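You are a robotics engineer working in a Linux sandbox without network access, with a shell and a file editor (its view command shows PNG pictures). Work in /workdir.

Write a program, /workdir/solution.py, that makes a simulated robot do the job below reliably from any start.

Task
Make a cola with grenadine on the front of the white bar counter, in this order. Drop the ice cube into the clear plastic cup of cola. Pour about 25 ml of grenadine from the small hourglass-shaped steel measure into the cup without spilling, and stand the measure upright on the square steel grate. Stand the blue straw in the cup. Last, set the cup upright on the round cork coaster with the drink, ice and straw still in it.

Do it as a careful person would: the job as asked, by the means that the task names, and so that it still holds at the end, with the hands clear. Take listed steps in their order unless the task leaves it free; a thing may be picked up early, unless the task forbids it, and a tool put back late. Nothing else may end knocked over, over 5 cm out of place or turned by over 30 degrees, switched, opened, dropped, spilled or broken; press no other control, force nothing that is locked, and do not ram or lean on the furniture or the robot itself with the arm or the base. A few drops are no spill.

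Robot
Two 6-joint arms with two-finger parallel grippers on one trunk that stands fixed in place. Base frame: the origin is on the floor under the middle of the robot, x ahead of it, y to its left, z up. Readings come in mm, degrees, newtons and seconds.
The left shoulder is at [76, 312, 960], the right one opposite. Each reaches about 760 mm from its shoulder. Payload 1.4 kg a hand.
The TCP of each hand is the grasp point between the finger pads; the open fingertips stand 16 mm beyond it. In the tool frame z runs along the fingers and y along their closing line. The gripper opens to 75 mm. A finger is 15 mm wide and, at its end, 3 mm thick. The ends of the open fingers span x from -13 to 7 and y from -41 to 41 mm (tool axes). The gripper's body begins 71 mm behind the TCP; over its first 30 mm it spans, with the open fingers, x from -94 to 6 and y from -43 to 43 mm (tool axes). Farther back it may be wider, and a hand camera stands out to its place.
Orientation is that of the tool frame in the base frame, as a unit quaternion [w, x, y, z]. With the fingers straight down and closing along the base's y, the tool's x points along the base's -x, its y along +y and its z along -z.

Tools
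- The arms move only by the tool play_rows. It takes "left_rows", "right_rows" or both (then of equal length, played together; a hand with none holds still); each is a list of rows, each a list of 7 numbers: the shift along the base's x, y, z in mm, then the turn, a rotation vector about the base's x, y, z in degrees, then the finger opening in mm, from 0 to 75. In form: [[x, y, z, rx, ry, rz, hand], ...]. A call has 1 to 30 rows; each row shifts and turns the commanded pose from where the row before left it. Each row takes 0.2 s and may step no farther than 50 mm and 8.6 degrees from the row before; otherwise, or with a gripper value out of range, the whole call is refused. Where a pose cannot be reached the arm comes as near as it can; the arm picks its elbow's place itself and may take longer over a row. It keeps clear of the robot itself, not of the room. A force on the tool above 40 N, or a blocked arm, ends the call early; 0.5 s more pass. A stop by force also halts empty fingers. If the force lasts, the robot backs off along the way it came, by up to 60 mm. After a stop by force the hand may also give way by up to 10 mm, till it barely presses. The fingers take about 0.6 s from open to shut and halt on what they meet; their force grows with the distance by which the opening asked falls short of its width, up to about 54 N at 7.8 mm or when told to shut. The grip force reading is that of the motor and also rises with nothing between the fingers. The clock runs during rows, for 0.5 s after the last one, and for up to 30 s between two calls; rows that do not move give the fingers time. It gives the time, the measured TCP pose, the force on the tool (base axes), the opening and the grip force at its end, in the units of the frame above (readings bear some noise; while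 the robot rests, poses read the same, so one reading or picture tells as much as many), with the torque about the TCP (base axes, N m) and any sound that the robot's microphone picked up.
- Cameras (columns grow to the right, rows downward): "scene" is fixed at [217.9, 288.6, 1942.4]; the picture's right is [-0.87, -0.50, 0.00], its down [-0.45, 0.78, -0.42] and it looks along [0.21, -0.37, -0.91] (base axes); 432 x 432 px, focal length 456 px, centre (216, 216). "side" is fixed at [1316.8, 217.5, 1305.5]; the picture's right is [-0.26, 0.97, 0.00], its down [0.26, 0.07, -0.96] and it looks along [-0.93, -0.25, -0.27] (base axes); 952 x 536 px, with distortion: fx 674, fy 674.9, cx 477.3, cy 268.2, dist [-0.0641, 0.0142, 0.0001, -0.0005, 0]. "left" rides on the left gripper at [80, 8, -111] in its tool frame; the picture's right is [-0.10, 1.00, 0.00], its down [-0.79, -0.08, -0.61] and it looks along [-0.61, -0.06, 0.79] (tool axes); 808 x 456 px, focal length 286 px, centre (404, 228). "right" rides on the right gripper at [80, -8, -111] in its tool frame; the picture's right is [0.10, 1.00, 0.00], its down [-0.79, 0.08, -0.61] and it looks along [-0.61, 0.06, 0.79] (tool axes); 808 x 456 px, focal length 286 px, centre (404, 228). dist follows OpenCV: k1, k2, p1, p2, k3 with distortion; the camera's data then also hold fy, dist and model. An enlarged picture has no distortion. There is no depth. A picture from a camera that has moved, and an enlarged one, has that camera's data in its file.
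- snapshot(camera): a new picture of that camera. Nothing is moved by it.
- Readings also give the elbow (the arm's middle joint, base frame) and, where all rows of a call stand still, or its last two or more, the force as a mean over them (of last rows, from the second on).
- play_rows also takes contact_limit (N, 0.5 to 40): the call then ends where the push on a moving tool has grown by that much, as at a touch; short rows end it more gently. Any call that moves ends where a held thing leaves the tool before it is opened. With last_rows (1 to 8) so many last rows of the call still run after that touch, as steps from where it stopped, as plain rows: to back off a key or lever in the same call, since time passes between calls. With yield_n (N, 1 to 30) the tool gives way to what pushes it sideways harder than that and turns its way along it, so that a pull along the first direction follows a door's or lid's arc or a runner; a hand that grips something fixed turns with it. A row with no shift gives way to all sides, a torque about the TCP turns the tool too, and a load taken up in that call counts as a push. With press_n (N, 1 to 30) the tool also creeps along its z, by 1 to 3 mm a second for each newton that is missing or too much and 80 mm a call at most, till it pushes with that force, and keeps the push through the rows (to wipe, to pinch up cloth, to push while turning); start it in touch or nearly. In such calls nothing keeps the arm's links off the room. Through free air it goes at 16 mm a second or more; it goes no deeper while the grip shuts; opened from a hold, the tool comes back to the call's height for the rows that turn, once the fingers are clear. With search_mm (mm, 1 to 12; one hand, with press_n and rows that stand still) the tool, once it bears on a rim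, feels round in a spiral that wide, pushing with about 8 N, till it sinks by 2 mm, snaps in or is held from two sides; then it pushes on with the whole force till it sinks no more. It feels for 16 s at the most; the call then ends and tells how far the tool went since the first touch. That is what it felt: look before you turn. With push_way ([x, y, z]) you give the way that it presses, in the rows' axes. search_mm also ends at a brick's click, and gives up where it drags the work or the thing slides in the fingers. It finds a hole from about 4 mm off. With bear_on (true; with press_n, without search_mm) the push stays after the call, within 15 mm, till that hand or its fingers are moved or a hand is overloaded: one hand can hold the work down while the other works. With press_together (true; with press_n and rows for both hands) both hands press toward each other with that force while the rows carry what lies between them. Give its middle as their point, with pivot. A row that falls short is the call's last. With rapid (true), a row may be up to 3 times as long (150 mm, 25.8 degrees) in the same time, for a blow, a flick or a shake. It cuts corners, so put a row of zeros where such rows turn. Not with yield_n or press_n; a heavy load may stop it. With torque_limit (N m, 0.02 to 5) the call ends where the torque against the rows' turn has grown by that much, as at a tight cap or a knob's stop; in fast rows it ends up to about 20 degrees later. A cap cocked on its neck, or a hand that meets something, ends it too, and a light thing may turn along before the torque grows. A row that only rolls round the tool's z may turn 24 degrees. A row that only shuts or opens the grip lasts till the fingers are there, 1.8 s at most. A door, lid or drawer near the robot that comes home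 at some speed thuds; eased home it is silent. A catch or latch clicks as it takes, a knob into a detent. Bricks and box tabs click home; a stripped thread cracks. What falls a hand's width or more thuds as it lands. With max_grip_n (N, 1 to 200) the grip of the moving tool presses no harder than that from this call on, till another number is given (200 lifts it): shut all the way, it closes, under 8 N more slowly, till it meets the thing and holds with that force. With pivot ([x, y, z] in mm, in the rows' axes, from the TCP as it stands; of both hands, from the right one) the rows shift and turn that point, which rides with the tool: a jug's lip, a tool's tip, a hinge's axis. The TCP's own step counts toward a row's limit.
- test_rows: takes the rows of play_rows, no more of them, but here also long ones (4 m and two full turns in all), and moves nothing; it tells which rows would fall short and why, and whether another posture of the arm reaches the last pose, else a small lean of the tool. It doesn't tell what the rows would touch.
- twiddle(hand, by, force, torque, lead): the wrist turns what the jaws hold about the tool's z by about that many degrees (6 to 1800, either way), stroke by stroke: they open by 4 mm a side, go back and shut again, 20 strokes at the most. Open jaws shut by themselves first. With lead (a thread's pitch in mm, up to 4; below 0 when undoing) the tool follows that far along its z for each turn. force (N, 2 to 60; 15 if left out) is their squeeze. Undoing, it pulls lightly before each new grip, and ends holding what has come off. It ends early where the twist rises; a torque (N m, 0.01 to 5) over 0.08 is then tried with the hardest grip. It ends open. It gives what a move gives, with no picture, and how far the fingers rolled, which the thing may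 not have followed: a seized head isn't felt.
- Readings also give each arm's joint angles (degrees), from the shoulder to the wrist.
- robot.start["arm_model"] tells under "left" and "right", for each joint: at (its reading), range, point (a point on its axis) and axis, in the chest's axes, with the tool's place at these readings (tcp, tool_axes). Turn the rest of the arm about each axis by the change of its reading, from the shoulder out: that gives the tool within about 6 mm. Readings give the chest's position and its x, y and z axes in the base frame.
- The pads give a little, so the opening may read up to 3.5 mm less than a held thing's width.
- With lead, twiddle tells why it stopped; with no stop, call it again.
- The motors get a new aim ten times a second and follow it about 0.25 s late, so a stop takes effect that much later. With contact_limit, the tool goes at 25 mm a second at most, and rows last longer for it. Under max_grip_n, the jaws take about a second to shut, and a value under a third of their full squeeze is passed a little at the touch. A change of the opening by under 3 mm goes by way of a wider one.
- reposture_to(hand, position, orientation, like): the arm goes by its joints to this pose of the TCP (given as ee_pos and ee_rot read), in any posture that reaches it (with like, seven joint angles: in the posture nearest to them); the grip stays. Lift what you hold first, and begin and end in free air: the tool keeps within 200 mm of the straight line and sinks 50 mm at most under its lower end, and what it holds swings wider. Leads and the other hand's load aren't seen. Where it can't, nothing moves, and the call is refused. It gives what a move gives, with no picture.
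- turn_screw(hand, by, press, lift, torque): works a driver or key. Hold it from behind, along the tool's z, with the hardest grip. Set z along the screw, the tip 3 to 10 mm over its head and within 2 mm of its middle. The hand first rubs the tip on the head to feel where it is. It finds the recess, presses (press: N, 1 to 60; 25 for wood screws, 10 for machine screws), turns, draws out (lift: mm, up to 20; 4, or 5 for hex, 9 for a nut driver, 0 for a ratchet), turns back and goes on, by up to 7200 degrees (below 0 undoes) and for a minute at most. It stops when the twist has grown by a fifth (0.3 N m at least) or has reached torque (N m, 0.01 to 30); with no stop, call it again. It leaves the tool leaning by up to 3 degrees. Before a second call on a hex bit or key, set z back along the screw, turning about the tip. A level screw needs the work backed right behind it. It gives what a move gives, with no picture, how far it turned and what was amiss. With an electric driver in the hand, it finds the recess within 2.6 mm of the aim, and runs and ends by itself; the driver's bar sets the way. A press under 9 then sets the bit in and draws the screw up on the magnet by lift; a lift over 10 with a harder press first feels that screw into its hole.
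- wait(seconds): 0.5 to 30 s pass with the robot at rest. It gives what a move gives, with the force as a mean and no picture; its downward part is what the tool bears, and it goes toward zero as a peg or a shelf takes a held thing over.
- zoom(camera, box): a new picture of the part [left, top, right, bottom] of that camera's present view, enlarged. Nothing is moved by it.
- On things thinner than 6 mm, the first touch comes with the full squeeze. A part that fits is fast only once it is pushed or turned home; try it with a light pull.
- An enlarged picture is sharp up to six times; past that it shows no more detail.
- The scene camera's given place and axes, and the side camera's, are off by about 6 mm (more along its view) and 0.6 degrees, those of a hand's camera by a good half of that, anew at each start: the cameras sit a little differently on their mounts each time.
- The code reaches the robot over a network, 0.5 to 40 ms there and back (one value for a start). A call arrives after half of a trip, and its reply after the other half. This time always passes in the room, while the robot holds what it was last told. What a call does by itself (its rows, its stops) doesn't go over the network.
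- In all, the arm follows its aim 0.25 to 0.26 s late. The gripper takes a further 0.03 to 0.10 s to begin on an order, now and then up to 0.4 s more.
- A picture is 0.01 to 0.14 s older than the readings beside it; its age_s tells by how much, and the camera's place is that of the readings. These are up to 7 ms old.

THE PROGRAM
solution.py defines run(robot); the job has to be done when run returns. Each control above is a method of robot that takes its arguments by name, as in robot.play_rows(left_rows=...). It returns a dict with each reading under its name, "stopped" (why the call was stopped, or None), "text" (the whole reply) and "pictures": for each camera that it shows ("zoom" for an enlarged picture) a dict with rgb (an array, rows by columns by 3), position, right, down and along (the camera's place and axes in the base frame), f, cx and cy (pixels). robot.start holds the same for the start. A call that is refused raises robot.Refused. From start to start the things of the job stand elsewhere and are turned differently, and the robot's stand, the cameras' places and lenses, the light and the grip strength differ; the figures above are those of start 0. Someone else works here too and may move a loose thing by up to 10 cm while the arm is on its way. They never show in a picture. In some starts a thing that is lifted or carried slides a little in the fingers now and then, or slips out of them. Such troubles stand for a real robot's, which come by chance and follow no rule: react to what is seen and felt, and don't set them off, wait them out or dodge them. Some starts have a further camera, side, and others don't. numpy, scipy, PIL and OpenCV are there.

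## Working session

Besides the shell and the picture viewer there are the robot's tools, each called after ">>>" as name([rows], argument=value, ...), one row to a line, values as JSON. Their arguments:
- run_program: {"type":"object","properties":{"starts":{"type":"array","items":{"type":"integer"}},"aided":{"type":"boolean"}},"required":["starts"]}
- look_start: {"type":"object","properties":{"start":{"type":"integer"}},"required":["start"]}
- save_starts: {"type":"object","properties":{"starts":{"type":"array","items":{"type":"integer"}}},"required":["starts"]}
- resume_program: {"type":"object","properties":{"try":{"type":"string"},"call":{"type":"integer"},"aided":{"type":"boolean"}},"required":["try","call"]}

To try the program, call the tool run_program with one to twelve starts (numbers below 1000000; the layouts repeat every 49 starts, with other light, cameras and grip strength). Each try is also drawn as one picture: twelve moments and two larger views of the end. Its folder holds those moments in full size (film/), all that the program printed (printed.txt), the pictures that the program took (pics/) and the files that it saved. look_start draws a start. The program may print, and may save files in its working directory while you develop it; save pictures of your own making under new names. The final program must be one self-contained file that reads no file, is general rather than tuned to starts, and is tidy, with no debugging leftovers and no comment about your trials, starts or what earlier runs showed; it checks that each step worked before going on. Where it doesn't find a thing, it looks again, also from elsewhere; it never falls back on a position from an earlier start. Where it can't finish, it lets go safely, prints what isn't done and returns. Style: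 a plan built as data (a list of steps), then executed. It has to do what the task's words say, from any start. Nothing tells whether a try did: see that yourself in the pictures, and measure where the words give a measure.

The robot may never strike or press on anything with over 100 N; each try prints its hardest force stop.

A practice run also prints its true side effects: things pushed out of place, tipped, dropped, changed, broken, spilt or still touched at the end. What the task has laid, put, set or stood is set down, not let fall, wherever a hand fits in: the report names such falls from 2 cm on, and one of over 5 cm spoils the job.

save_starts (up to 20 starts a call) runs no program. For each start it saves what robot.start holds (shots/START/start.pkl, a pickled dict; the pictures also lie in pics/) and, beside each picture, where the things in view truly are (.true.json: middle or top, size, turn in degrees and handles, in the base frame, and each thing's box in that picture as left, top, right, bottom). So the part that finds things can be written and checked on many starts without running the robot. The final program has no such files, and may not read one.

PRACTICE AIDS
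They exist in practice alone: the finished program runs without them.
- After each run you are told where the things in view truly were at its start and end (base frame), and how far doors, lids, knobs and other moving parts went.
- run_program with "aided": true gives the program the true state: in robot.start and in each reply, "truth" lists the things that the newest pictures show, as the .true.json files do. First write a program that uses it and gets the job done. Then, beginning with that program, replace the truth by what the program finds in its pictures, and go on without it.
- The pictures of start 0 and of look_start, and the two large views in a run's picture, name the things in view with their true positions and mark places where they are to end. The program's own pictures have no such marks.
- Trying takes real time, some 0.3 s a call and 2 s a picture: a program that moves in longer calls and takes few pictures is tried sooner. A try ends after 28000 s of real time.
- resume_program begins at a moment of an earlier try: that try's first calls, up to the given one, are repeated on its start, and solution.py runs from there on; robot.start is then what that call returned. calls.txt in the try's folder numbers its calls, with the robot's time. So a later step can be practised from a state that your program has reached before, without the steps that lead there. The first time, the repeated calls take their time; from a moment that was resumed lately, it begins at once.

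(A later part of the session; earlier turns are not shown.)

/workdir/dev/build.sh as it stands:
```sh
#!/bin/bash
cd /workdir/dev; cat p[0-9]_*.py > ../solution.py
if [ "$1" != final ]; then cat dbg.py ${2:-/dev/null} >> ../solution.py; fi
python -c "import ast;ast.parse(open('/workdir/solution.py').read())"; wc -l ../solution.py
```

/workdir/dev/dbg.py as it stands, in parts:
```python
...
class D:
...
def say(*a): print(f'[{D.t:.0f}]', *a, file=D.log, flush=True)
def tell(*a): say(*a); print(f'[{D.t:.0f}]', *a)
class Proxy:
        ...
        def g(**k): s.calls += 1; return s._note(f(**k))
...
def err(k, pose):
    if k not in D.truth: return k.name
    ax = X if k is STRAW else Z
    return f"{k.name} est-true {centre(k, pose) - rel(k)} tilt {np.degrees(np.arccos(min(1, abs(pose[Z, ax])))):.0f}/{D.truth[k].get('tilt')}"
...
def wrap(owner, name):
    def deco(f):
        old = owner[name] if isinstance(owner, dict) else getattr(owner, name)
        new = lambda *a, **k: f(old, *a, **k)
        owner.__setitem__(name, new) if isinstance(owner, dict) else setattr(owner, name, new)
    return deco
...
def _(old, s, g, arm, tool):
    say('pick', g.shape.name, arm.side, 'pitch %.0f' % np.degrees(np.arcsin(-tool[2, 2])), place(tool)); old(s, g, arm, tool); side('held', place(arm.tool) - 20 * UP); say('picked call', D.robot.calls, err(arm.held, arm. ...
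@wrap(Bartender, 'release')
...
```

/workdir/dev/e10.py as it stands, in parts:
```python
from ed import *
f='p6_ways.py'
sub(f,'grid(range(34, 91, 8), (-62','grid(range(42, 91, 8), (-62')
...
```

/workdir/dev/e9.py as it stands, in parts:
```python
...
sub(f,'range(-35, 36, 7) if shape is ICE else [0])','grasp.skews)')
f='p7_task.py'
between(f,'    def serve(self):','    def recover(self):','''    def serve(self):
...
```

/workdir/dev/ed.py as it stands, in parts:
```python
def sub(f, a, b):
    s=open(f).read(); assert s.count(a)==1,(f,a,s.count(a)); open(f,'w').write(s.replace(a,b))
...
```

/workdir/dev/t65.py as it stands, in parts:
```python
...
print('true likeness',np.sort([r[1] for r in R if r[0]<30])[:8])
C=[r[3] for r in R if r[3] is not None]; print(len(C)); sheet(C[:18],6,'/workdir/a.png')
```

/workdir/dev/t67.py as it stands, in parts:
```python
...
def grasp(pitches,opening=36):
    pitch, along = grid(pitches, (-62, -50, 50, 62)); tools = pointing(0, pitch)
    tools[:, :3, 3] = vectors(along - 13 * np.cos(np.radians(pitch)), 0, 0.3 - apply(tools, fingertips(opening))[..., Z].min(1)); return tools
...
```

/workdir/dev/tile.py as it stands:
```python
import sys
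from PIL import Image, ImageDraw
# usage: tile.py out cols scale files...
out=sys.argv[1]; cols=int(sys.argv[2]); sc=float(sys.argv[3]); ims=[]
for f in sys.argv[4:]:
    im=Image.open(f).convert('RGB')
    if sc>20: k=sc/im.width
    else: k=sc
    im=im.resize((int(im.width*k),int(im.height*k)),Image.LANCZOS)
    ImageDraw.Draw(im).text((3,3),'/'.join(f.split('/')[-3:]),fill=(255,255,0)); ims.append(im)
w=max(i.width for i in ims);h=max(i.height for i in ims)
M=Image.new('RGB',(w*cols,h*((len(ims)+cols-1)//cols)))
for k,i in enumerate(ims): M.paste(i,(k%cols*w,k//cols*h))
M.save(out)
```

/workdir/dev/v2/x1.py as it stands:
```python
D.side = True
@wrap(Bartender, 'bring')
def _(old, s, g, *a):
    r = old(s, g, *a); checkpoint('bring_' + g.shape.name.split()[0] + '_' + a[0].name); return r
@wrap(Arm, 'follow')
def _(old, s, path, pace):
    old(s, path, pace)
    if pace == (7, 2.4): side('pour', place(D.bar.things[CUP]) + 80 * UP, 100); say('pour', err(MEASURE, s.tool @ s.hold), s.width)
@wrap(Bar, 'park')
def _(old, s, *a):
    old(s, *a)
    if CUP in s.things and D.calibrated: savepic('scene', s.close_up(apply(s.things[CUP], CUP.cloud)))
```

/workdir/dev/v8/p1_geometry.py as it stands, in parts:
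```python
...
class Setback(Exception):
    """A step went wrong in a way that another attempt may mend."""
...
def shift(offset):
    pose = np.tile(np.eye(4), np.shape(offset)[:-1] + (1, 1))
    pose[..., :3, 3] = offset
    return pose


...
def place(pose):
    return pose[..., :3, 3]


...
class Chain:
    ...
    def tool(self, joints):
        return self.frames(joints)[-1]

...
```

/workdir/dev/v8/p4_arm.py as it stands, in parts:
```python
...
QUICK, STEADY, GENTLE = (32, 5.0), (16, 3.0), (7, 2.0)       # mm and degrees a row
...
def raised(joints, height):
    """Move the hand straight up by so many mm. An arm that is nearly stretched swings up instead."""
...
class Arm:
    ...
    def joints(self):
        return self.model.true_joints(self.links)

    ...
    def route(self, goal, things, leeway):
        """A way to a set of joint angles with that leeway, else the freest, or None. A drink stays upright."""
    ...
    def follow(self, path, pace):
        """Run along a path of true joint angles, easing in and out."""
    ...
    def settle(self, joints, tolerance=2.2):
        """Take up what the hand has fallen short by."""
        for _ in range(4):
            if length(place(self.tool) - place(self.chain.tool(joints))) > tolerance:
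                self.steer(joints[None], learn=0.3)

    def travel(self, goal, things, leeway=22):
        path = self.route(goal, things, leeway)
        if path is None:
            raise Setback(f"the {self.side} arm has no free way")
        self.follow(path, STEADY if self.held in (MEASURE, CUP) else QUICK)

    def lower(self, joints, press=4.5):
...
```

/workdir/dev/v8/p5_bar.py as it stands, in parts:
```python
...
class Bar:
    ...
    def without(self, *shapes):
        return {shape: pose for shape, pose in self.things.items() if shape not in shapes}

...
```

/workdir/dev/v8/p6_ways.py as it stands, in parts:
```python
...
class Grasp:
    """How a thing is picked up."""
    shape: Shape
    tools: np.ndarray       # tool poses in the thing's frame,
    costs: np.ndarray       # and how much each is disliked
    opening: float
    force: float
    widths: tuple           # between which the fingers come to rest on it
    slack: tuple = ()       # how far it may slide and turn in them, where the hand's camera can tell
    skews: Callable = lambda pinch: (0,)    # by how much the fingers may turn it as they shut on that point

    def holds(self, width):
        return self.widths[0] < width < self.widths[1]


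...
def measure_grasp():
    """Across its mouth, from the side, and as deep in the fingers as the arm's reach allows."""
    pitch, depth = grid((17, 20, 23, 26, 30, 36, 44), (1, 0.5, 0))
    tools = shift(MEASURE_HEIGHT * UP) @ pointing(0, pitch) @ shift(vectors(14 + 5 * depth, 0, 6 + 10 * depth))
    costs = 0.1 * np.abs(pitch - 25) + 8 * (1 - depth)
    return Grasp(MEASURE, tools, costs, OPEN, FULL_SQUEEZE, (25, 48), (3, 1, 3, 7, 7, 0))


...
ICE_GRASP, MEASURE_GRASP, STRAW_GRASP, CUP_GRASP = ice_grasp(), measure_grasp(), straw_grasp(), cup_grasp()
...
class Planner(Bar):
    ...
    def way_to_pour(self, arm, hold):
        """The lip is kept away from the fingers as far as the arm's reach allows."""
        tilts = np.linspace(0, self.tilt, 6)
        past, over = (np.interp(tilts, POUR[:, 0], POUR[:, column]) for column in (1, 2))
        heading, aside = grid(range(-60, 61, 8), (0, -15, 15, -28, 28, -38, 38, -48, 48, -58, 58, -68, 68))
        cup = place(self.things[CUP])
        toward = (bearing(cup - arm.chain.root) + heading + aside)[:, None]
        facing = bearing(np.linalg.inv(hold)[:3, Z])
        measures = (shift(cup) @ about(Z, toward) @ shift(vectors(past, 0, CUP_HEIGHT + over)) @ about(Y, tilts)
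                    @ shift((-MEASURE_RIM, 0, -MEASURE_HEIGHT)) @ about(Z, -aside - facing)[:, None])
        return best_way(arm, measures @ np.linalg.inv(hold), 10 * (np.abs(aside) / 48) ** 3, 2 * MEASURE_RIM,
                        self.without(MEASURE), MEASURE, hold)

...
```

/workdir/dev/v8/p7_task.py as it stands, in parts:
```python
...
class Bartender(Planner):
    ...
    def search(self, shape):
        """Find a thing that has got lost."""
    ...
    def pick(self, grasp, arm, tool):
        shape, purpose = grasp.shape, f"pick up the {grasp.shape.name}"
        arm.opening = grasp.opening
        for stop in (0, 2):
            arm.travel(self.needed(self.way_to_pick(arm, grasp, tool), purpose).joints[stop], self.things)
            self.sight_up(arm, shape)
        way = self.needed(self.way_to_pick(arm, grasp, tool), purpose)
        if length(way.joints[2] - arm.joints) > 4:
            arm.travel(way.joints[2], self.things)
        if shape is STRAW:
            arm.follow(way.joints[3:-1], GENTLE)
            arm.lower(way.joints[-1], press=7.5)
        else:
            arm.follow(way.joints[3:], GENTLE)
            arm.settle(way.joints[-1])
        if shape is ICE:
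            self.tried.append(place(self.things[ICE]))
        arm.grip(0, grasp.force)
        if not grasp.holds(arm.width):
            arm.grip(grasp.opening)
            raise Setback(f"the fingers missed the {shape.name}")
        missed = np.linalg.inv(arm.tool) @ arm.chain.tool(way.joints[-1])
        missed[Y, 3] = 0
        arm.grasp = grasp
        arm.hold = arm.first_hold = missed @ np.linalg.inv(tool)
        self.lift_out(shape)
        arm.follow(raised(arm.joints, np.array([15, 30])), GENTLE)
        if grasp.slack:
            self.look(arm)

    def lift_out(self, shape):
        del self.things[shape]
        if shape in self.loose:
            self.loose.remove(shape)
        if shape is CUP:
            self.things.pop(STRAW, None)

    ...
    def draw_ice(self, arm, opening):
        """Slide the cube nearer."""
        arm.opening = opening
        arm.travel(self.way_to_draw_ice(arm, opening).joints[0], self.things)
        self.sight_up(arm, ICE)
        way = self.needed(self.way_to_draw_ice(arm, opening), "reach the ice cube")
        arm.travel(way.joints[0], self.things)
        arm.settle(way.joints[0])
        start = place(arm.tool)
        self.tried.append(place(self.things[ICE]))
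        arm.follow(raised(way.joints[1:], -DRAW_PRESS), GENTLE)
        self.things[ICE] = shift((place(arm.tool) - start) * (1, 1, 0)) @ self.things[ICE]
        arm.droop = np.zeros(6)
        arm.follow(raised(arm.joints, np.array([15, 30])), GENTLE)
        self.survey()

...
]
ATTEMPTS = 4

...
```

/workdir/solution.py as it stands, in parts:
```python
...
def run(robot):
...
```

```bash
cd /workdir/dev; cat x1.py > x20.py; cat >> x20.py <<'E'
del PLAN[6:]
ATTEMPTS = 2
@wrap(Arm, 'steer')
def _(old, s, w, **k):
    if s.held is MEASURE:
        say('steer', len(w), 'foot', [tuple(p.round().tolist()) for p in place(s.chain.tool(w) @ s.hold)], 'cup', place(D.bar.things[CUP]))
    old(s, w, **k)
E
./build.sh dev x20.py
```

```text
1928 ../solution.py
```

>>> run_program(starts=[628,445,618,467,356], aided=true)

```text
start 628: the program ran to its end; ended at 206 s after 116 calls; force stops 0; side effects: none; picture: runs/043_start628/film.png
truly, at the start (base frame, mm): ice cube middle [513.0, 150.0, 912.0], turned -42.0 degrees; clear plastic cup middle [556.0, 19.0, 941.0], turned -155.0 degrees; spirit measure middle [664.0, -69.0, 945.0], turned 153.0 degrees; drip tray grate middle [603.0, -303.0, 907.0], turned 125.0 degrees; paper straw middle [430.0, 270.0, 904.0], turned -90.0 degrees; cup lane top [556.0, 19.0, 904.0], turned -155.0 degrees; coaster middle [423.0, -161.0, 903.0], turned -114.0 degrees
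truly, at the end (base frame, mm): ice cube middle [558.0, 22.0, 920.0], turned -38.0 degrees; clear plastic cup middle [557.0, 18.0, 941.0], turned -155.0 degrees; spirit measure middle [602.0, -303.0, 958.0], turned 112.0 degrees; drip tray grate middle [603.0, -303.0, 907.0], turned 125.0 degrees; paper straw middle [430.0, 270.0, 904.0], turned -90.0 degrees; cup lane top [557.0, 18.0, 904.0], turned -155.0 degrees; coaster middle [423.0, -161.0, 903.0], turned -114.0 degrees
[159] pour measure est-true [ 0.1 -0.7 -0.8] tilt 68/69 41.3
The drink has risen by about 26 ml.
The drink stands on the coaster.
[206] calls 116 real 683 cpu 33 MB 301

start 445: the program ran to its end; ended at 202 s after 115 calls; force stops 0; side effects: none; picture: runs/043_start445/film.png
truly, at the start (base frame, mm): ice cube middle [420.0, 191.0, 912.0], turned -46.0 degrees; clear plastic cup middle [496.0, 104.0, 941.0], turned 94.0 degrees; spirit measure middle [662.0, -278.0, 944.0], turned 34.0 degrees; drip tray grate middle [432.0, -411.0, 907.0], turned -113.0 degrees; paper straw middle [430.0, 270.0, 904.0], turned -90.0 degrees; cup lane top [496.0, 104.0, 904.0], turned 94.0 degrees; coaster middle [515.0, -157.0, 903.0], turned 108.0 degrees
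truly, at the end (base frame, mm): ice cube middle [491.0, 104.0, 919.0], turned -15.0 degrees; clear plastic cup middle [496.0, 104.0, 941.0], turned 94.0 degrees; spirit measure middle [437.0, -411.0, 958.0], turned 14.0 degrees; drip tray grate middle [432.0, -411.0, 907.0], turned -113.0 degrees; paper straw middle [430.0, 270.0, 904.0], turned -90.0 degrees; cup lane top [496.0, 104.0, 904.0], turned 94.0 degrees; coaster middle [515.0, -157.0, 903.0], turned 108.0 degrees
[153] pour measure est-true [-1.  -0.1  1.8] tilt 68/67 39.0
The drink has risen by about 24 ml.
The drink stands on the coaster.
[202] calls 115 real 726 cpu 35 MB 300

start 618: the program ran to its end; ended at 206 s after 119 calls; force stops 0; side effects: none; picture: runs/043_start618/film.png
truly, at the start (base frame, mm): ice cube middle [545.0, 213.0, 912.0], turned 50.0 degrees; clear plastic cup middle [523.0, -15.0, 941.0], turned 154.0 degrees; spirit measure middle [711.0, -56.0, 944.0], turned 92.0 degrees; drip tray grate middle [579.0, -329.0, 907.0], turned 140.0 degrees; paper straw middle [530.0, 270.0, 904.0], turned -90.0 degrees; cup lane top [523.0, -15.0, 904.0], turned 154.0 degrees; coaster middle [546.0, -149.0, 903.0], turned -170.0 degrees
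truly, at the end (base frame, mm): ice cube middle [522.0, -20.0, 920.0], turned 94.0 degrees; clear plastic cup middle [526.0, -16.0, 941.0], turned 154.0 degrees; spirit measure middle [577.0, -326.0, 958.0], turned 79.0 degrees; drip tray grate middle [579.0, -329.0, 907.0], turned 140.0 degrees; paper straw middle [530.0, 270.0, 904.0], turned -90.0 degrees; cup lane top [526.0, -16.0, 904.0], turned 154.0 degrees; coaster middle [546.0, -149.0, 903.0], turned -170.0 degrees
[151] pour measure est-true [ 0.5 -0.3  1. ] tilt 67/69 39.5
The drink has risen by about 26 ml.
The drink stands on the coaster.
[206] calls 119 real 724 cpu 38 MB 301

start 467: the program ran to its end; ended at 204 s after 119 calls; force stops 0; side effects: none; picture: runs/043_start467/film.png
truly, at the start (base frame, mm): ice cube middle [517.0, 78.0, 912.0], turned 50.0 degrees; clear plastic cup middle [601.0, -64.0, 941.0], turned -23.0 degrees; spirit measure middle [672.0, -193.0, 944.0], turned -121.0 degrees; drip tray grate middle [524.0, -452.0, 907.0], turned -2.0 degrees; paper straw middle [430.0, 270.0, 904.0], turned -90.0 degrees; cup lane top [601.0, -64.0, 904.0], turned -23.0 degrees; coaster middle [463.0, -147.0, 903.0], turned 62.0 degrees
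truly, at the end (base frame, mm): ice cube middle [603.0, -63.0, 919.0], turned 35.0 degrees; clear plastic cup middle [601.0, -64.0, 941.0], turned -23.0 degrees; spirit measure middle [523.0, -452.0, 958.0], turned -154.0 degrees; drip tray grate middle [524.0, -452.0, 907.0], turned -2.0 degrees; paper straw middle [430.0, 270.0, 904.0], turned -90.0 degrees; cup lane top [601.0, -64.0, 904.0], turned -23.0 degrees; coaster middle [463.0, -147.0, 903.0], turned 62.0 degrees
[163] pour measure est-true [-3.1  0.4 -0.5] tilt 67/69 40.6
The drink has risen by about 24 ml.
The drink stands on the coaster.
[204] calls 119 real 736 cpu 34 MB 300

start 356: the program ran to its end; ended at 233 s after 158 calls; force stops 0; side effects: none; picture: runs/043_start356/film.png
truly, at the start (base frame, mm): ice cube middle [659.0, 107.0, 913.0], turned -80.0 degrees; clear plastic cup middle [557.0, -67.0, 941.0], turned -21.0 degrees; spirit measure middle [652.0, -285.0, 944.0], turned -153.0 degrees; drip tray grate middle [508.0, -414.0, 907.0], turned 28.0 degrees; paper straw middle [430.0, 170.0, 904.0], turned -90.0 degrees; cup lane top [557.0, -67.0, 904.0], turned -21.0 degrees; coaster middle [416.0, -171.0, 903.0], turned -135.0 degrees
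truly, at the end (base frame, mm): ice cube middle [563.0, -71.0, 919.0], turned -132.0 degrees; clear plastic cup middle [557.0, -67.0, 941.0], turned -21.0 degrees; spirit measure middle [505.0, -416.0, 958.0], turned -156.0 degrees; drip tray grate middle [508.0, -414.0, 907.0], turned 28.0 degrees; paper straw middle [430.0, 170.0, 904.0], turned -90.0 degrees; cup lane top [557.0, -67.0, 904.0], turned -21.0 degrees; coaster middle [416.0, -171.0, 903.0], turned -135.0 degrees
[104]   STOPPED stopped in row 8 (left hand): the held thing left the tool; the commanded pose is now the measured one
Trying to drop the ice cube into the cup: the left arm was stopped (stopped in row 8 (left hand): the held thing left the tool; the commanded pose is now the measured one).
[192] pour measure est-true [ 2.3 -5.3  1.9] tilt 68/67 38.8
The drink has risen by about 24 ml.
The drink stands on the coaster.
[233] calls 158 real 722 cpu 43 MB 399
```

```bash
cd /workdir/runs; grep -E "steer" 043_start628/log.txt | head -4 | cut -c1-700; grep -E "steer" 043_start445/log.txt | head -3 | cut -c1-900
```

```text
[139] steer 8 foot [(668.0, -74.0, 901.0), (668.0, -74.0, 904.0), (668.0, -74.0, 909.0), (668.0, -74.0, 915.0), (668.0, -74.0, 921.0), (668.0, -74.0, 926.0), (668.0, -74.0, 929.0), (668.0, -74.0, 930.0)] cup [561.   12.9 900. ]
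[141] steer 20 foot [(667.0, -75.0, 923.0), (667.0, -75.0, 931.0), (667.0, -75.0, 944.0), (667.0, -75.0, 960.0), (660.0, -74.0, 972.0), (650.0, -65.0, 980.0), (640.0, -57.0, 988.0), (630.0, -49.0, 996.0), (619.0, -42.0, 1004.0), (608.0, -35.0, 1011.0), (596.0, -28.0, 1019.0), (584.0, -22.0, 1027.0), (572.0, -16.0, 1034.0), (559.0, -10.0, 1041.0), (547.0, -6.0, 1048.0), (556.0, -2.0, 1035.0), (563.0, 1.0, 1021.0), (565.0, 2.0, 1009.0), (565.0, 2.0, 1001.0), (565.0, 2.0, 998.0)] cup [560.9  13.  900. ]
[147] steer 4 foot [(563.0, 3.0, 1001.0), (564.0, 2.0, 1000.0), (565.0, 2.0, 998.0), (566.0, 2.0, 998.0)] cup [562.   12.9 900. ]
[149] steer 1 foot [(566.0, 2.0, 998.0)] cup [562.   12.9 900. ]
[132] steer 8 foot [(649.0, -281.0, 901.0), (649.0, -281.0, 904.0), (649.0, -281.0, 909.0), (649.0, -281.0, 915.0), (649.0, -281.0, 921.0), (649.0, -281.0, 926.0), (649.0, -281.0, 929.0), (649.0, -281.0, 930.0)] cup [483.1 103.9 900. ]
[134] steer 19 foot [(647.0, -279.0, 921.0), (647.0, -272.0, 923.0), (647.0, -259.0, 925.0), (647.0, -245.0, 929.0), (646.0, -230.0, 932.0), (645.0, -216.0, 935.0), (643.0, -201.0, 939.0), (641.0, -187.0, 942.0), (639.0, -172.0, 946.0), (636.0, -158.0, 949.0), (632.0, -144.0, 952.0), (629.0, -130.0, 956.0), (624.0, -116.0, 959.0), (619.0, -102.0, 962.0), (614.0, -88.0, 966.0), (609.0, -75.0, 969.0), (604.0, -64.0, 972.0), (601.0, -57.0, 974.0), (600.0, -55.0, 974.0)] cup [483.1 103.9 900. ]
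[138] steer 19 foot [(598.0, -53.0, 975.0), (595.0, -46.0, 977.0), (589.0, -35.0, 979.0), (582.0, -23.0, 983.0), (575.0, -10.0, 986.0), (567.0, 2.0, 990.0), (558.0, 14.0, 993.0), (550.0, 26.0, 997.0), (540.0, 37.0, 1000.0), (531.0, 48.0, 1003.0), (521.0, 59.0, 1007.0), (511.0, 70.0, 1010.0), (501.0, 80.0, 1014.0), (490.0, 90.0, 1017.0), (479.0, 99.0, 1020.0), (471.0, 108.0, 1020.0), (473.0, 110.0, 1008.0), (473.0, 110.0, 1001.0), (473.0, 110.0, 998.0)] cup [483.1 103.9 900. ]
```

```bash
cd /workdir/runs; for f in 043*/log.txt 033*/log.txt; do awk '/pick measure/{p=1} p&&/picked call/{q=1} q&&/fit (scene|hand)/{print substr($0,1,140)} q&&/brought/{exit}' $f | sed "s/^/${f:4:8} /"; done; rm -f /workdir/a.png; python - <<'E'
import glob,re,subprocess
fs=[]
for d in sorted(glob.glob('/workdir/runs/043*'))[:4]:
    L=open(d+'/log.txt').read(); L=L[L.index('pick measure'):]; L=L[L.index('picked call'):L.index('brought')]
    for k in ('scene','hand'):
        m=re.search(r'fit %s .*cup.*pic \[(\d+)\]'%k,L)
        fs+=glob.glob(d+'/d%03d_*'%int(m.group(1)))
fs=fs[1::2]
subprocess.run(['python','/workdir/dev/tile.py','/workdir/a.png','2','600']+fs)
E
```

```text
start356 [181] fit scene 0.74 [-1.6 -0.3  0.   0.   0.   0. ] cup est-true [-1.2 -1.8 -0.5] tilt 0/0 pic [55]
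start356 [181] fit hand 0.45 [-1.3 -3.9  0.   0.   0.   0. ] cup est-true [-2.5 -5.7 -0.5] tilt 0/0 pic [56]
start445 [143] fit scene 0.76 [-0.1  0.2  0.   0.   0.   0. ] cup est-true [-1.8  0.3 -0.5] tilt 0/0 pic [37]
start445 [143] fit hand 0.19 [ 0.8 -1.5  0.   0.   0.   0. ] cup est-true [-1.  -1.2 -0.5] tilt 0/0 pic [38]
start467 [146] fit scene 0.68 [-0.8 -1.   0.   0.   0.   0. ] cup est-true [-4.2  0.  -0.5] tilt 0/0 pic [37]
start467 [146] fit hand 0.29 [ 0.9 -0.1  0.   0.   0.   0. ] cup est-true [-3.4 -0.  -0.5] tilt 0/0 pic [38]
start618 [139] fit scene 0.46 [-0.7  0.2  0.   0.   0.   0. ] cup est-true [-0.5 -1.  -0.5] tilt 0/0 pic [37]
start618 [139] fit hand 0.29 [ 4.  -1.4  0.   0.   0.   0. ] cup est-true [ 3.6 -2.3 -0.5] tilt 0/0 pic [38]
start628 [147] fit scene 0.11 [ 0.  -0.5  0.   0.   0.   0. ] cup est-true [-1.5  0.4 -0.5] tilt 0/0 pic [37]
start628 [147] fit hand 0.56 [ 1.  -0.2  0.   0.   0.   0. ] cup est-true [-0.5  0.7 -0.5] tilt 0/0 pic [38]
start610 [148] fit scene 0.63 [-0.3 -0.9  0.   0.   0.   0. ] cup est-true [ 0.2 -1.1 -0.5] tilt 0/0 pic [39]
start610 [148] fit hand 0.23 [2.8 6.5 0.  0.  0.  0. ] cup est-true [ 3.   5.3 -0.5] tilt 0/0 pic [40]
start619 [149] fit scene 0.86 [0. 0. 0. 0. 0. 0.] coaster est-true [ 1.1 -1.7  0. ] tilt 0/0 pic [35]
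start619 [149] fit scene 0.69 [ 0.1 -0.1  0.   0.   0.   0. ] cup est-true [ 0.4  0.4 -0.5] tilt 0/0 pic [36]
start619 [149] fit scene 0.55 [ 2.2 -7.8  0.   0.   0.  -0.1] grate est-true [ 2.1 -6.   0. ] tilt 0/0 pic [37]
start619 [149] fit scene 0.95 [-0.  -0.   0.   0.   0.  -0.1] straw est-true [-1.2  2.6 -0.5] tilt 90/90 pic [38]
start619 [149] fit scene 0.84 [-0.9 -2.1  0.   0.   0.   0. ] measure est-true [0.3 0.4 0. ] tilt 0/0 pic [39]
start619 [155] fit scene 0.83 [-0.3  0.3  0.   0.   0.   0. ] measure est-true [0.4 0.7 0. ] tilt 0/0 pic [40]
start619 [155] fit hand 0.48 [ 0.  -0.1  0.   0.   0.   0. ] measure est-true [0.5 0.6 0. ] tilt 0/0 pic [41]
start619 [159] fit scene 0.82 [0.  0.2 0.  0.  0.  0. ] measure est-true [0.7 1.  0. ] tilt 0/0 pic [42]
start619 [159] fit hand 0.49 [-0.5 -0.6  0.   0.   0.   0. ] measure est-true [0.2 0.4 0. ] tilt 0/0 pic [43]
start619 [173] fit scene 0.80 [0.8 1.8 0.  0.  0.  0. ] cup est-true [ 1.9  2.1 -0.5] tilt 0/0 pic [52]
start619 [173] fit hand 0.28 [-1.3  0.2  0.   0.   0.   0. ] cup est-true [ 0.6  2.2 -0.5] tilt 0/0 pic [53]
start620 [202] fit scene 0.55 [-0.7 -0.2  0.   0.   0.   0. ] cup est-true [-2.  -0.3 -0.5] tilt 0/0 pic [37]
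start620 [202] fit hand 0.25 [ 3.1 -0.2  0.   0.   0.   0. ] cup est-true [ 1.1 -0.6 -0.5] tilt 0/0 pic [38]
start621 [344] fit scene 0.68 [-0.2  0.   0.   0.   0.   0. ] cup est-true [-1.5  1.9 -0.5] tilt 0/0 pic [96]
start621 [344] fit hand 0.34 [0.3 0.7 0.  0.  0.  0. ] cup est-true [-1.2  2.6 -0.5] tilt 0/0 pic [97]
start623 [192] fit scene 0.66 [-0. -1.  0.  0.  0.  0.] cup est-true [ 0.4 -4.3 -0.5] tilt 0/0 pic [60]
start623 [192] fit hand 0.30 [2.8 6.7 0.  0.  0.  0. ] cup est-true [ 3.1  2.4 -0.5] tilt 0/0 pic [61]
```

View /workdir/a.png

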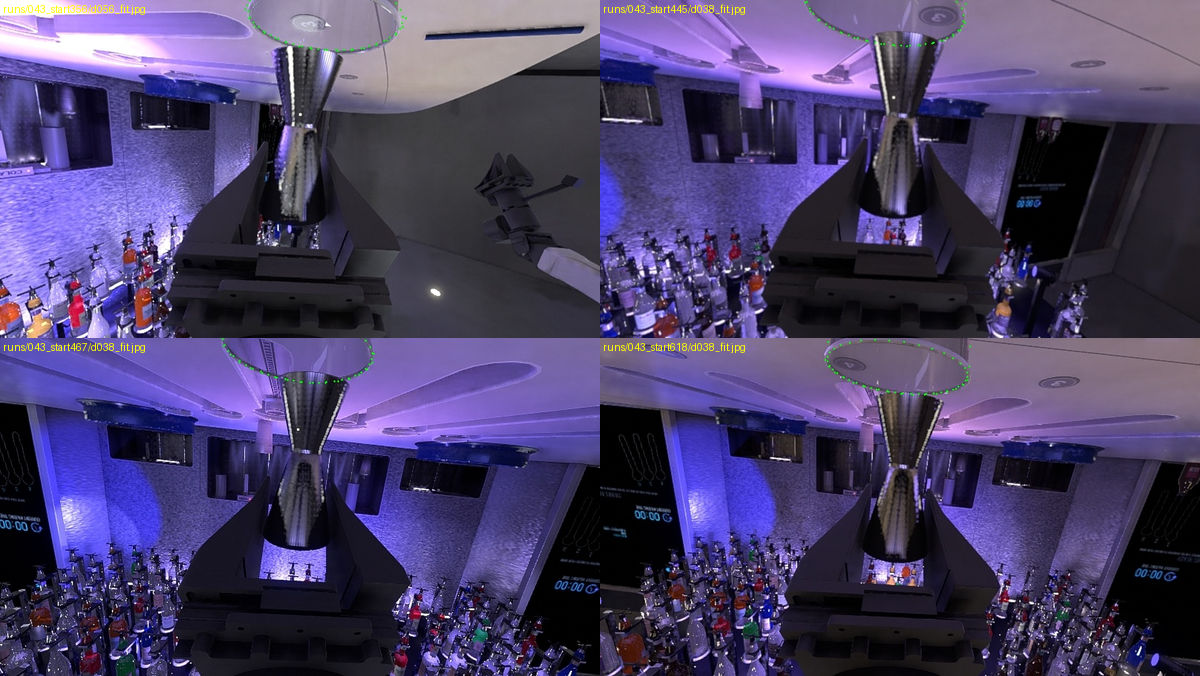

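```bash
cd /workdir/dev; python - <<'E'
from ed import *
sub('p4_arm.py','''        path = self.route(goal, things, leeway)
        if path is None:
            raise Setback(f"the {self.side} arm has no free way")
        self.follow(path, STEADY if self.held in (MEASURE, CUP) else QUICK)
''','''        """A drink goes steadily, and high enough to clear things even if it slides down in the fingers."""
        drink = self.held in (MEASURE, CUP)
        path = self.route(goal, things, leeway + 14 * drink)
        if path is None:
            raise Setback(f"the {self.side} arm has no free way")
        self.follow(path, STEADY if drink else QUICK)
''')
sub('p6_ways.py','''                        self.without(MEASURE), MEASURE, hold)''','''                        self.without(MEASURE), MEASURE, hold, rises=(20,))''')
sub('p7_task.py','''        arm.settle(way.joints[0])
        arm.follow(way.joints[1:], (7, 2.4))
''','''        arm.follow(way.joints[1:2], GENTLE)
        arm.settle(way.joints[1])
        arm.follow(way.joints[2:], (7, 2.4))
''')
E
cat x20.py > x21.py; cat >> x21.py <<'E'
# the measure hangs lower than is believed
@wrap(Bartender, 'pick')
def _(old, s, g, arm, tool):
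    if g is not MEASURE_GRASP or getattr(D, 'slid', 0): return old(s, g, arm, tool)
    D.slid = 1; d = 22
    old(s, g, arm, shift(d * UP) @ tool)
    arm.follow(raised(arm.joints, np.array([-10, -d + 6])), GENTLE)
    arm.hold = arm.first_hold = arm.first_hold @ shift(d * UP)
    tell('SLID', err(MEASURE, arm.tool @ arm.hold), arm.width)
@wrap(Bartender, 'bring')
def _(old, s, g, *a):
    r = old(s, g, *a)
    if g is MEASURE_GRASP: tell('brought', err(g.shape, r[0].tool @ r[0].hold))
    return r
E
./build.sh dev x21.py
```

```text
1945 ../solution.py
```

>>> run_program(starts=[628,445,618,624,629,633], aided=true)

```text
start 628: the program ran to its end; ended at 217 s after 124 calls; force stops 0; side effects: none; picture: runs/044_start628/film.png
truly, at the start (base frame, mm): ice cube middle [513.0, 150.0, 912.0], turned -42.0 degrees; clear plastic cup middle [556.0, 19.0, 941.0], turned -155.0 degrees; spirit measure middle [664.0, -69.0, 945.0], turned 153.0 degrees; drip tray grate middle [603.0, -303.0, 907.0], turned 125.0 degrees; paper straw middle [430.0, 270.0, 904.0], turned -90.0 degrees; cup lane top [556.0, 19.0, 904.0], turned -155.0 degrees; coaster middle [423.0, -161.0, 903.0], turned -114.0 degrees
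truly, at the end (base frame, mm): ice cube middle [549.0, 21.0, 919.0], turned -124.0 degrees; clear plastic cup middle [557.0, 18.0, 941.0], turned -155.0 degrees; spirit measure middle [602.0, -304.0, 958.0], turned 133.0 degrees; drip tray grate middle [603.0, -303.0, 907.0], turned 125.0 degrees; paper straw middle [430.0, 270.0, 904.0], turned -90.0 degrees; cup lane top [557.0, 18.0, 904.0], turned -155.0 degrees; coaster middle [423.0, -161.0, 903.0], turned -114.0 degrees
[145] SLID measure est-true [ 2.3  1.4 19.8] tilt 2/3 41.7
[158] brought measure est-true [1.5 3.  1.1] tilt 1/2
[171] pour measure est-true [ 2.6  1.3 -0.4] tilt 68/68 41.7
The drink has risen by about 25 ml.
[203] brought measure est-true [ 4.7  2.1 -1.2] tilt 0/0
The drink stands on the coaster.
[217] calls 124 real 598 cpu 32 MB 300

start 445: the program ran to its end; ended at 267 s after 179 calls; force stops 0; side effects: jigger tipped; spilled 29 ml or g; something was spilt; picture: runs/044_start445/film.png
truly, at the start (base frame, mm): ice cube middle [420.0, 191.0, 912.0], turned -46.0 degrees; clear plastic cup middle [496.0, 104.0, 941.0], turned 94.0 degrees; spirit measure middle [662.0, -278.0, 944.0], turned 34.0 degrees; drip tray grate middle [432.0, -411.0, 907.0], turned -113.0 degrees; paper straw middle [430.0, 270.0, 904.0], turned -90.0 degrees; cup lane top [496.0, 104.0, 904.0], turned 94.0 degrees; coaster middle [515.0, -157.0, 903.0], turned 108.0 degrees
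truly, at the end (base frame, mm): ice cube middle [498.0, 104.0, 916.0], turned -25.0 degrees; clear plastic cup middle [496.0, 104.0, 941.0], turned 94.0 degrees; spirit measure middle [643.0, -197.0, 920.0], turned 26.0 degrees; drip tray grate middle [432.0, -411.0, 907.0], turned -113.0 degrees; paper straw middle [430.0, 270.0, 904.0], turned -90.0 degrees; cup lane top [496.0, 104.0, 904.0], turned 94.0 degrees; coaster middle [515.0, -157.0, 903.0], turned 108.0 degrees
[136] SLID measure est-true [ 0.5  1.3 22.1] tilt 3/3 39.9
[139]   STOPPED stopped in row 10 (right hand): the held thing left the tool; the commanded pose is now the measured one
Trying to pour the grenadine into the cup: the right arm was stopped (stopped in row 10 (right hand): the held thing left the tool; the commanded pose is now the measured one).
Trying to pour the grenadine into the cup: the measure is not to be seen.
Not done: pour the grenadine into the cup; stand the measure on the grate.
[267] calls 179 real 563 cpu 58 MB 612

start 618: the program ran to its end; ended at 206 s after 130 calls; force stops 0; side effects: none; picture: runs/044_start618/film.png
truly, at the start (base frame, mm): ice cube middle [545.0, 213.0, 912.0], turned 50.0 degrees; clear plastic cup middle [523.0, -15.0, 941.0], turned 154.0 degrees; spirit measure middle [711.0, -56.0, 944.0], turned 92.0 degrees; drip tray grate middle [579.0, -329.0, 907.0], turned 140.0 degrees; paper straw middle [530.0, 270.0, 904.0], turned -90.0 degrees; cup lane top [523.0, -15.0, 904.0], turned 154.0 degrees; coaster middle [546.0, -149.0, 903.0], turned -170.0 degrees
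truly, at the end (base frame, mm): ice cube middle [517.0, -17.0, 919.0], turned 71.0 degrees; clear plastic cup middle [524.0, -15.0, 941.0], turned 154.0 degrees; spirit measure middle [575.0, -325.0, 958.0], turned 69.0 degrees; drip tray grate middle [579.0, -329.0, 907.0], turned 139.0 degrees; paper straw middle [530.0, 270.0, 904.0], turned -90.0 degrees; cup lane top [524.0, -15.0, 904.0], turned 154.0 degrees; coaster middle [546.0, -149.0, 903.0], turned -170.0 degrees
Trying to drop the ice cube into the cup: the grate is not where it was.
[141] SLID measure est-true [ 1.8 -1.6 21.7] tilt 2/2 39.9
[149] brought measure est-true [-0.4 -1.1  1.4] tilt 0/2
[159] pour measure est-true [-0.2 -2.6  2. ] tilt 67/69 39.9
The drink has risen by about 26 ml.
[194] brought measure est-true [-1.4 -2.7  0.4] tilt 0/8
The drink stands on the coaster.
[206] calls 130 real 494 cpu 41 MB 319

start 624: the program ran to its end; ended at 131 s after 95 calls; force stops 0; side effects: none; picture: runs/044_start624/film.png
truly, at the start (base frame, mm): ice cube middle [707.0, 256.0, 912.0], turned -80.0 degrees; clear plastic cup middle [523.0, 33.0, 941.0], turned 26.0 degrees; spirit measure middle [712.0, -160.0, 944.0], turned 173.0 degrees; drip tray grate middle [691.0, -358.0, 907.0], turned -59.0 degrees; paper straw middle [530.0, 270.0, 904.0], turned -90.0 degrees; cup lane top [523.0, 33.0, 904.0], turned 26.0 degrees; coaster middle [493.0, -205.0, 903.0], turned 83.0 degrees
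truly, at the end (base frame, mm): ice cube middle [678.0, 286.0, 912.0], turned -91.0 degrees; clear plastic cup middle [523.0, 33.0, 941.0], turned 26.0 degrees; spirit measure middle [712.0, -160.0, 944.0], turned 173.0 degrees; drip tray grate middle [691.0, -358.0, 907.0], turned -59.0 degrees; paper straw middle [530.0, 270.0, 904.0], turned -90.0 degrees; cup lane top [523.0, 33.0, 904.0], turned 26.0 degrees; coaster middle [493.0, -205.0, 903.0], turned 83.0 degrees
[97]   STOPPED stopped in row 9 (left hand): the held thing left the tool; the commanded pose is now the measured one
Trying to drop the ice cube into the cup: the left arm was stopped (stopped in row 9 (left hand): the held thing left the tool; the commanded pose is now the measured one).
Trying to drop the ice cube into the cup: the ice cube is not where it was.
Not done: drop the ice cube into the cup; pour the grenadine into the cup; stand the measure on the grate.
[131] calls 95 real 290 cpu 33 MB 376

start 629: the program ran to its end; ended at 228 s after 132 calls; force stops 0; side effects: none; picture: runs/044_start629/film.png
truly, at the start (base frame, mm): ice cube middle [612.0, 350.0, 912.0], turned -112.0 degrees; clear plastic cup middle [532.0, 218.0, 941.0], turned -163.0 degrees; spirit measure middle [708.0, 62.0, 944.0], turned -1.0 degrees; drip tray grate middle [621.0, -249.0, 907.0], turned 80.0 degrees; paper straw middle [580.0, 420.0, 904.0], turned -90.0 degrees; cup lane top [532.0, 218.0, 904.0], turned -163.0 degrees; coaster middle [541.0, 41.0, 903.0], turned -61.0 degrees
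truly, at the end (base frame, mm): ice cube middle [525.0, 220.0, 920.0], turned -97.0 degrees; clear plastic cup middle [531.0, 218.0, 941.0], turned -163.0 degrees; spirit measure middle [591.0, -223.0, 958.0], turned -31.0 degrees; drip tray grate middle [621.0, -249.0, 907.0], turned 80.0 degrees; paper straw middle [580.0, 420.0, 904.0], turned -90.0 degrees; cup lane top [531.0, 218.0, 904.0], turned -163.0 degrees; coaster middle [541.0, 41.0, 903.0], turned -61.0 degrees
[150] SLID measure est-true [ 4.3 -0.5 22.1] tilt 2/2 42.1
[164] brought measure est-true [ 3.4 -2.   0.1] tilt 0/4
[174] pour measure est-true [3.3 1.4 0.6] tilt 67/71 41.8
The drink has risen by about 26 ml.
[211] brought measure est-true [ 3.1 -3.8  2.8] tilt 11/7
The drink stands on the coaster.
[228] calls 132 real 533 cpu 38 MB 302

start 633: the program ran to its end; ended at 213 s after 121 calls; force stops 0; side effects: none; picture: runs/044_start633/film.png
truly, at the start (base frame, mm): ice cube middle [632.0, 53.0, 912.0], turned 46.0 degrees; clear plastic cup middle [568.0, -84.0, 941.0], turned 165.0 degrees; spirit measure middle [452.0, -345.0, 944.0], turned 85.0 degrees; drip tray grate middle [589.0, -421.0, 907.0], turned 138.0 degrees; paper straw middle [430.0, 170.0, 904.0], turned -90.0 degrees; cup lane top [568.0, -84.0, 904.0], turned 165.0 degrees; coaster middle [398.0, -173.0, 903.0], turned 155.0 degrees
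truly, at the end (base frame, mm): ice cube middle [574.0, -89.0, 920.0], turned 54.0 degrees; clear plastic cup middle [568.0, -84.0, 941.0], turned 165.0 degrees; spirit measure middle [581.0, -415.0, 958.0], turned 86.0 degrees; drip tray grate middle [589.0, -421.0, 907.0], turned 138.0 degrees; paper straw middle [430.0, 170.0, 904.0], turned -90.0 degrees; cup lane top [568.0, -84.0, 904.0], turned 165.0 degrees; coaster middle [398.0, -173.0, 903.0], turned 155.0 degrees
[139] SLID measure est-true [ 8.6 -2.7 22.5] tilt 2/2 41.3
[152] brought measure est-true [ 9.  -1.5  0.9] tilt 0/4
[163] pour measure est-true [ 7.4  1.7 -0.2] tilt 67/69 41.2
The drink has risen by about 25 ml.
[200] brought measure est-true [17.7 -8.  -0.5] tilt 0/2
The drink stands on the coaster.
[214] calls 121 real 575 cpu 35 MB 301
```

```bash
cd /workdir/runs; grep -E "steer|SLID|MOVED|STOPPED" 044_start445/log.txt | head -8 | cut -c1-620; echo; grep -E "find|SETBACK|MOVED|STOPPED|pick |grip" 044_start624/log.txt | sed -n 7,40p | cut -c1-170
```

```text
[132] steer 8 foot [(651.0, -282.0, 901.0), (651.0, -282.0, 904.0), (651.0, -282.0, 909.0), (651.0, -282.0, 915.0), (651.0, -282.0, 921.0), (651.0, -282.0, 926.0), (651.0, -282.0, 929.0), (651.0, -282.0, 930.0)] cup [483.6 103.2 900. ]
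[134] steer 6 foot [(645.0, -282.0, 919.0), (645.0, -282.0, 916.0), (645.0, -282.0, 912.0), (645.0, -282.0, 907.0), (645.0, -282.0, 904.0), (645.0, -282.0, 904.0)] cup [483.6 103.2 900. ]
[136] SLID measure est-true [ 0.5  1.3 22.1] tilt 3/3 39.9
[136] steer 18 foot [(644.0, -281.0, 924.0), (644.0, -274.0, 926.0), (644.0, -261.0, 929.0), (644.0, -246.0, 933.0), (643.0, -231.0, 938.0), (641.0, -216.0, 942.0), (639.0, -201.0, 946.0), (637.0, -187.0, 950.0), (634.0, -172.0, 954.0), (630.0, -157.0, 959.0), (626.0, -143.0, 963.0), (622.0, -129.0, 967.0), (616.0, -115.0, 971.0), (611.0, -101.0, 976.0), (605.0, -87.0, 980.0), (599.0, -76.0, 984.0), (596.0, -69.0, 986.0), (595.0, -67.0, 986.0)] cup [483.6 103.2 900. ]
[139]   STOPPED stopped in row 10 (right hand): the held thing left the tool; the commanded pose is now the measured one

[13] == find the things True real 13
[77] pick ice cube left pitch 46 [-5.6  0.  19.4]
[93]   MOVED ice cube [3. 0. 0.] tilt 0 hands [13, 1003] call 54
[93] grip 0 left 25.7 tcp [702.9 266.2 918.1] shifted [ 3.4  0.8 -0.4] q [ 4. 61. 35. 36. 93.  4.]
[97]   STOPPED stopped in row 9 (left hand): the held thing left the tool; the commanded pose is now the measured one
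[98] SETBACK the left arm was stopped (stopped in row 9 (left hand): the held thing left the tool; the commanded pose is now the measured one)
[105] find 0.82 coaster est-true [ 0.6 -0.4  0. ] tilt 0/0
[105] find 0.66 cup est-true [ 0.7 -0.3 -0.5] tilt 0/0
[105] find 0.85 measure est-true [ 0.6 -1.5  0. ] tilt 0/0
[105] find 0.75 grate est-true [0.9 0.  0. ] tilt 0/0
[105] find 0.93 straw est-true [ 0.3  0.6 -0.5] tilt 90/90
[105] find 0.82 coaster est-true [ 0.6 -0.4  0. ] tilt 0/0
[105] find 0.66 cup est-true [ 0.7 -0.4 -0.5] tilt 0/0
[105] find 0.85 measure est-true [ 0.6 -1.5  0. ] tilt 0/0
[105] find 0.75 grate est-true [0.8 0.  0. ] tilt 0/0
[105] find 0.93 straw est-true [ 0.3  0.5 -0.5] tilt 90/90
[105] find 0.72 ice cube est-true [1.4 0.2 0. ] tilt 0/0
[105] pick ice cube left pitch 46 [-5.6  0.  19.4]
[122]   MOVED ice cube [16. 99.  0.] tilt 0 hands [82, 922] call 89
[126] SETBACK the ice cube is not where it was
```

```bash
cd /workdir/dev; python - <<'E'
from ed import *
sub('p7_task.py','''        self.lift_out(shape)
        arm.follow(raised(arm.joints, np.array([15, 30])), GENTLE)
''','''        self.lift_out(shape)
        arm.follow(raised(arm.joints, np.array([15, 30, 55 if shape is MEASURE else 30])), GENTLE)
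''')
sub('p7_task.py','ATTEMPTS = 4','ATTEMPTS = 6')
E
grep -n "def follow" -A16 p4_arm.py | head -5
python - <<'E'
import sys; sys.path.insert(0,'/workdir/dev')
from ed import *
sub('/workdir/dev/p7_task.py','np.array([15, 30, 55 if shape is MEASURE else 30])','np.linspace(15, grasp.lift, 3)')
f='/workdir/dev/p6_ways.py'
sub(f,'''    skews: Callable''','''    lift: float = 30        # how far it is raised before it is carried off
    skews: Callable''')
sub(f,"(25, 48), (3, 1, 3, 7, 7, 0))","(25, 48), (3, 1, 3, 7, 7, 0), lift=55)")
sub('/workdir/dev/x20.py','ATTEMPTS = 2','ATTEMPTS = 4'); sub('/workdir/dev/x21.py','ATTEMPTS = 2','ATTEMPTS = 4')
E
./build.sh dev x21.py; sed -n 5,22p p6_ways.py
```

```text
174:    def follow(self, path, pace):
175-        """Run along a path of true joint angles, easing in and out."""
176-        path = np.vstack([self.joints, path])
177-        tools = self.chain.tool(path)
178-        steps = difference(tools[1:], tools[:-1])
1946 ../solution.py
@dataclass(frozen=True)
class Grasp:
    """How a thing is picked up."""
    shape: Shape
    tools: np.ndarray       # tool poses in the thing's frame,
    costs: np.ndarray       # and how much each is disliked
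    opening: float
    force: float
    widths: tuple           # between which the fingers come to rest on it
    slack: tuple = ()       # how far it may slide and turn in them, where the hand's camera can tell
    lift: float = 30        # how far it is raised before it is carried off
    skews: Callable = lambda pinch: (0,)    # by how much the fingers may turn it as they shut on that point

    def holds(self, width):
        return self.widths[0] < width < self.widths[1]


def fingertips(opening, section=0):
```

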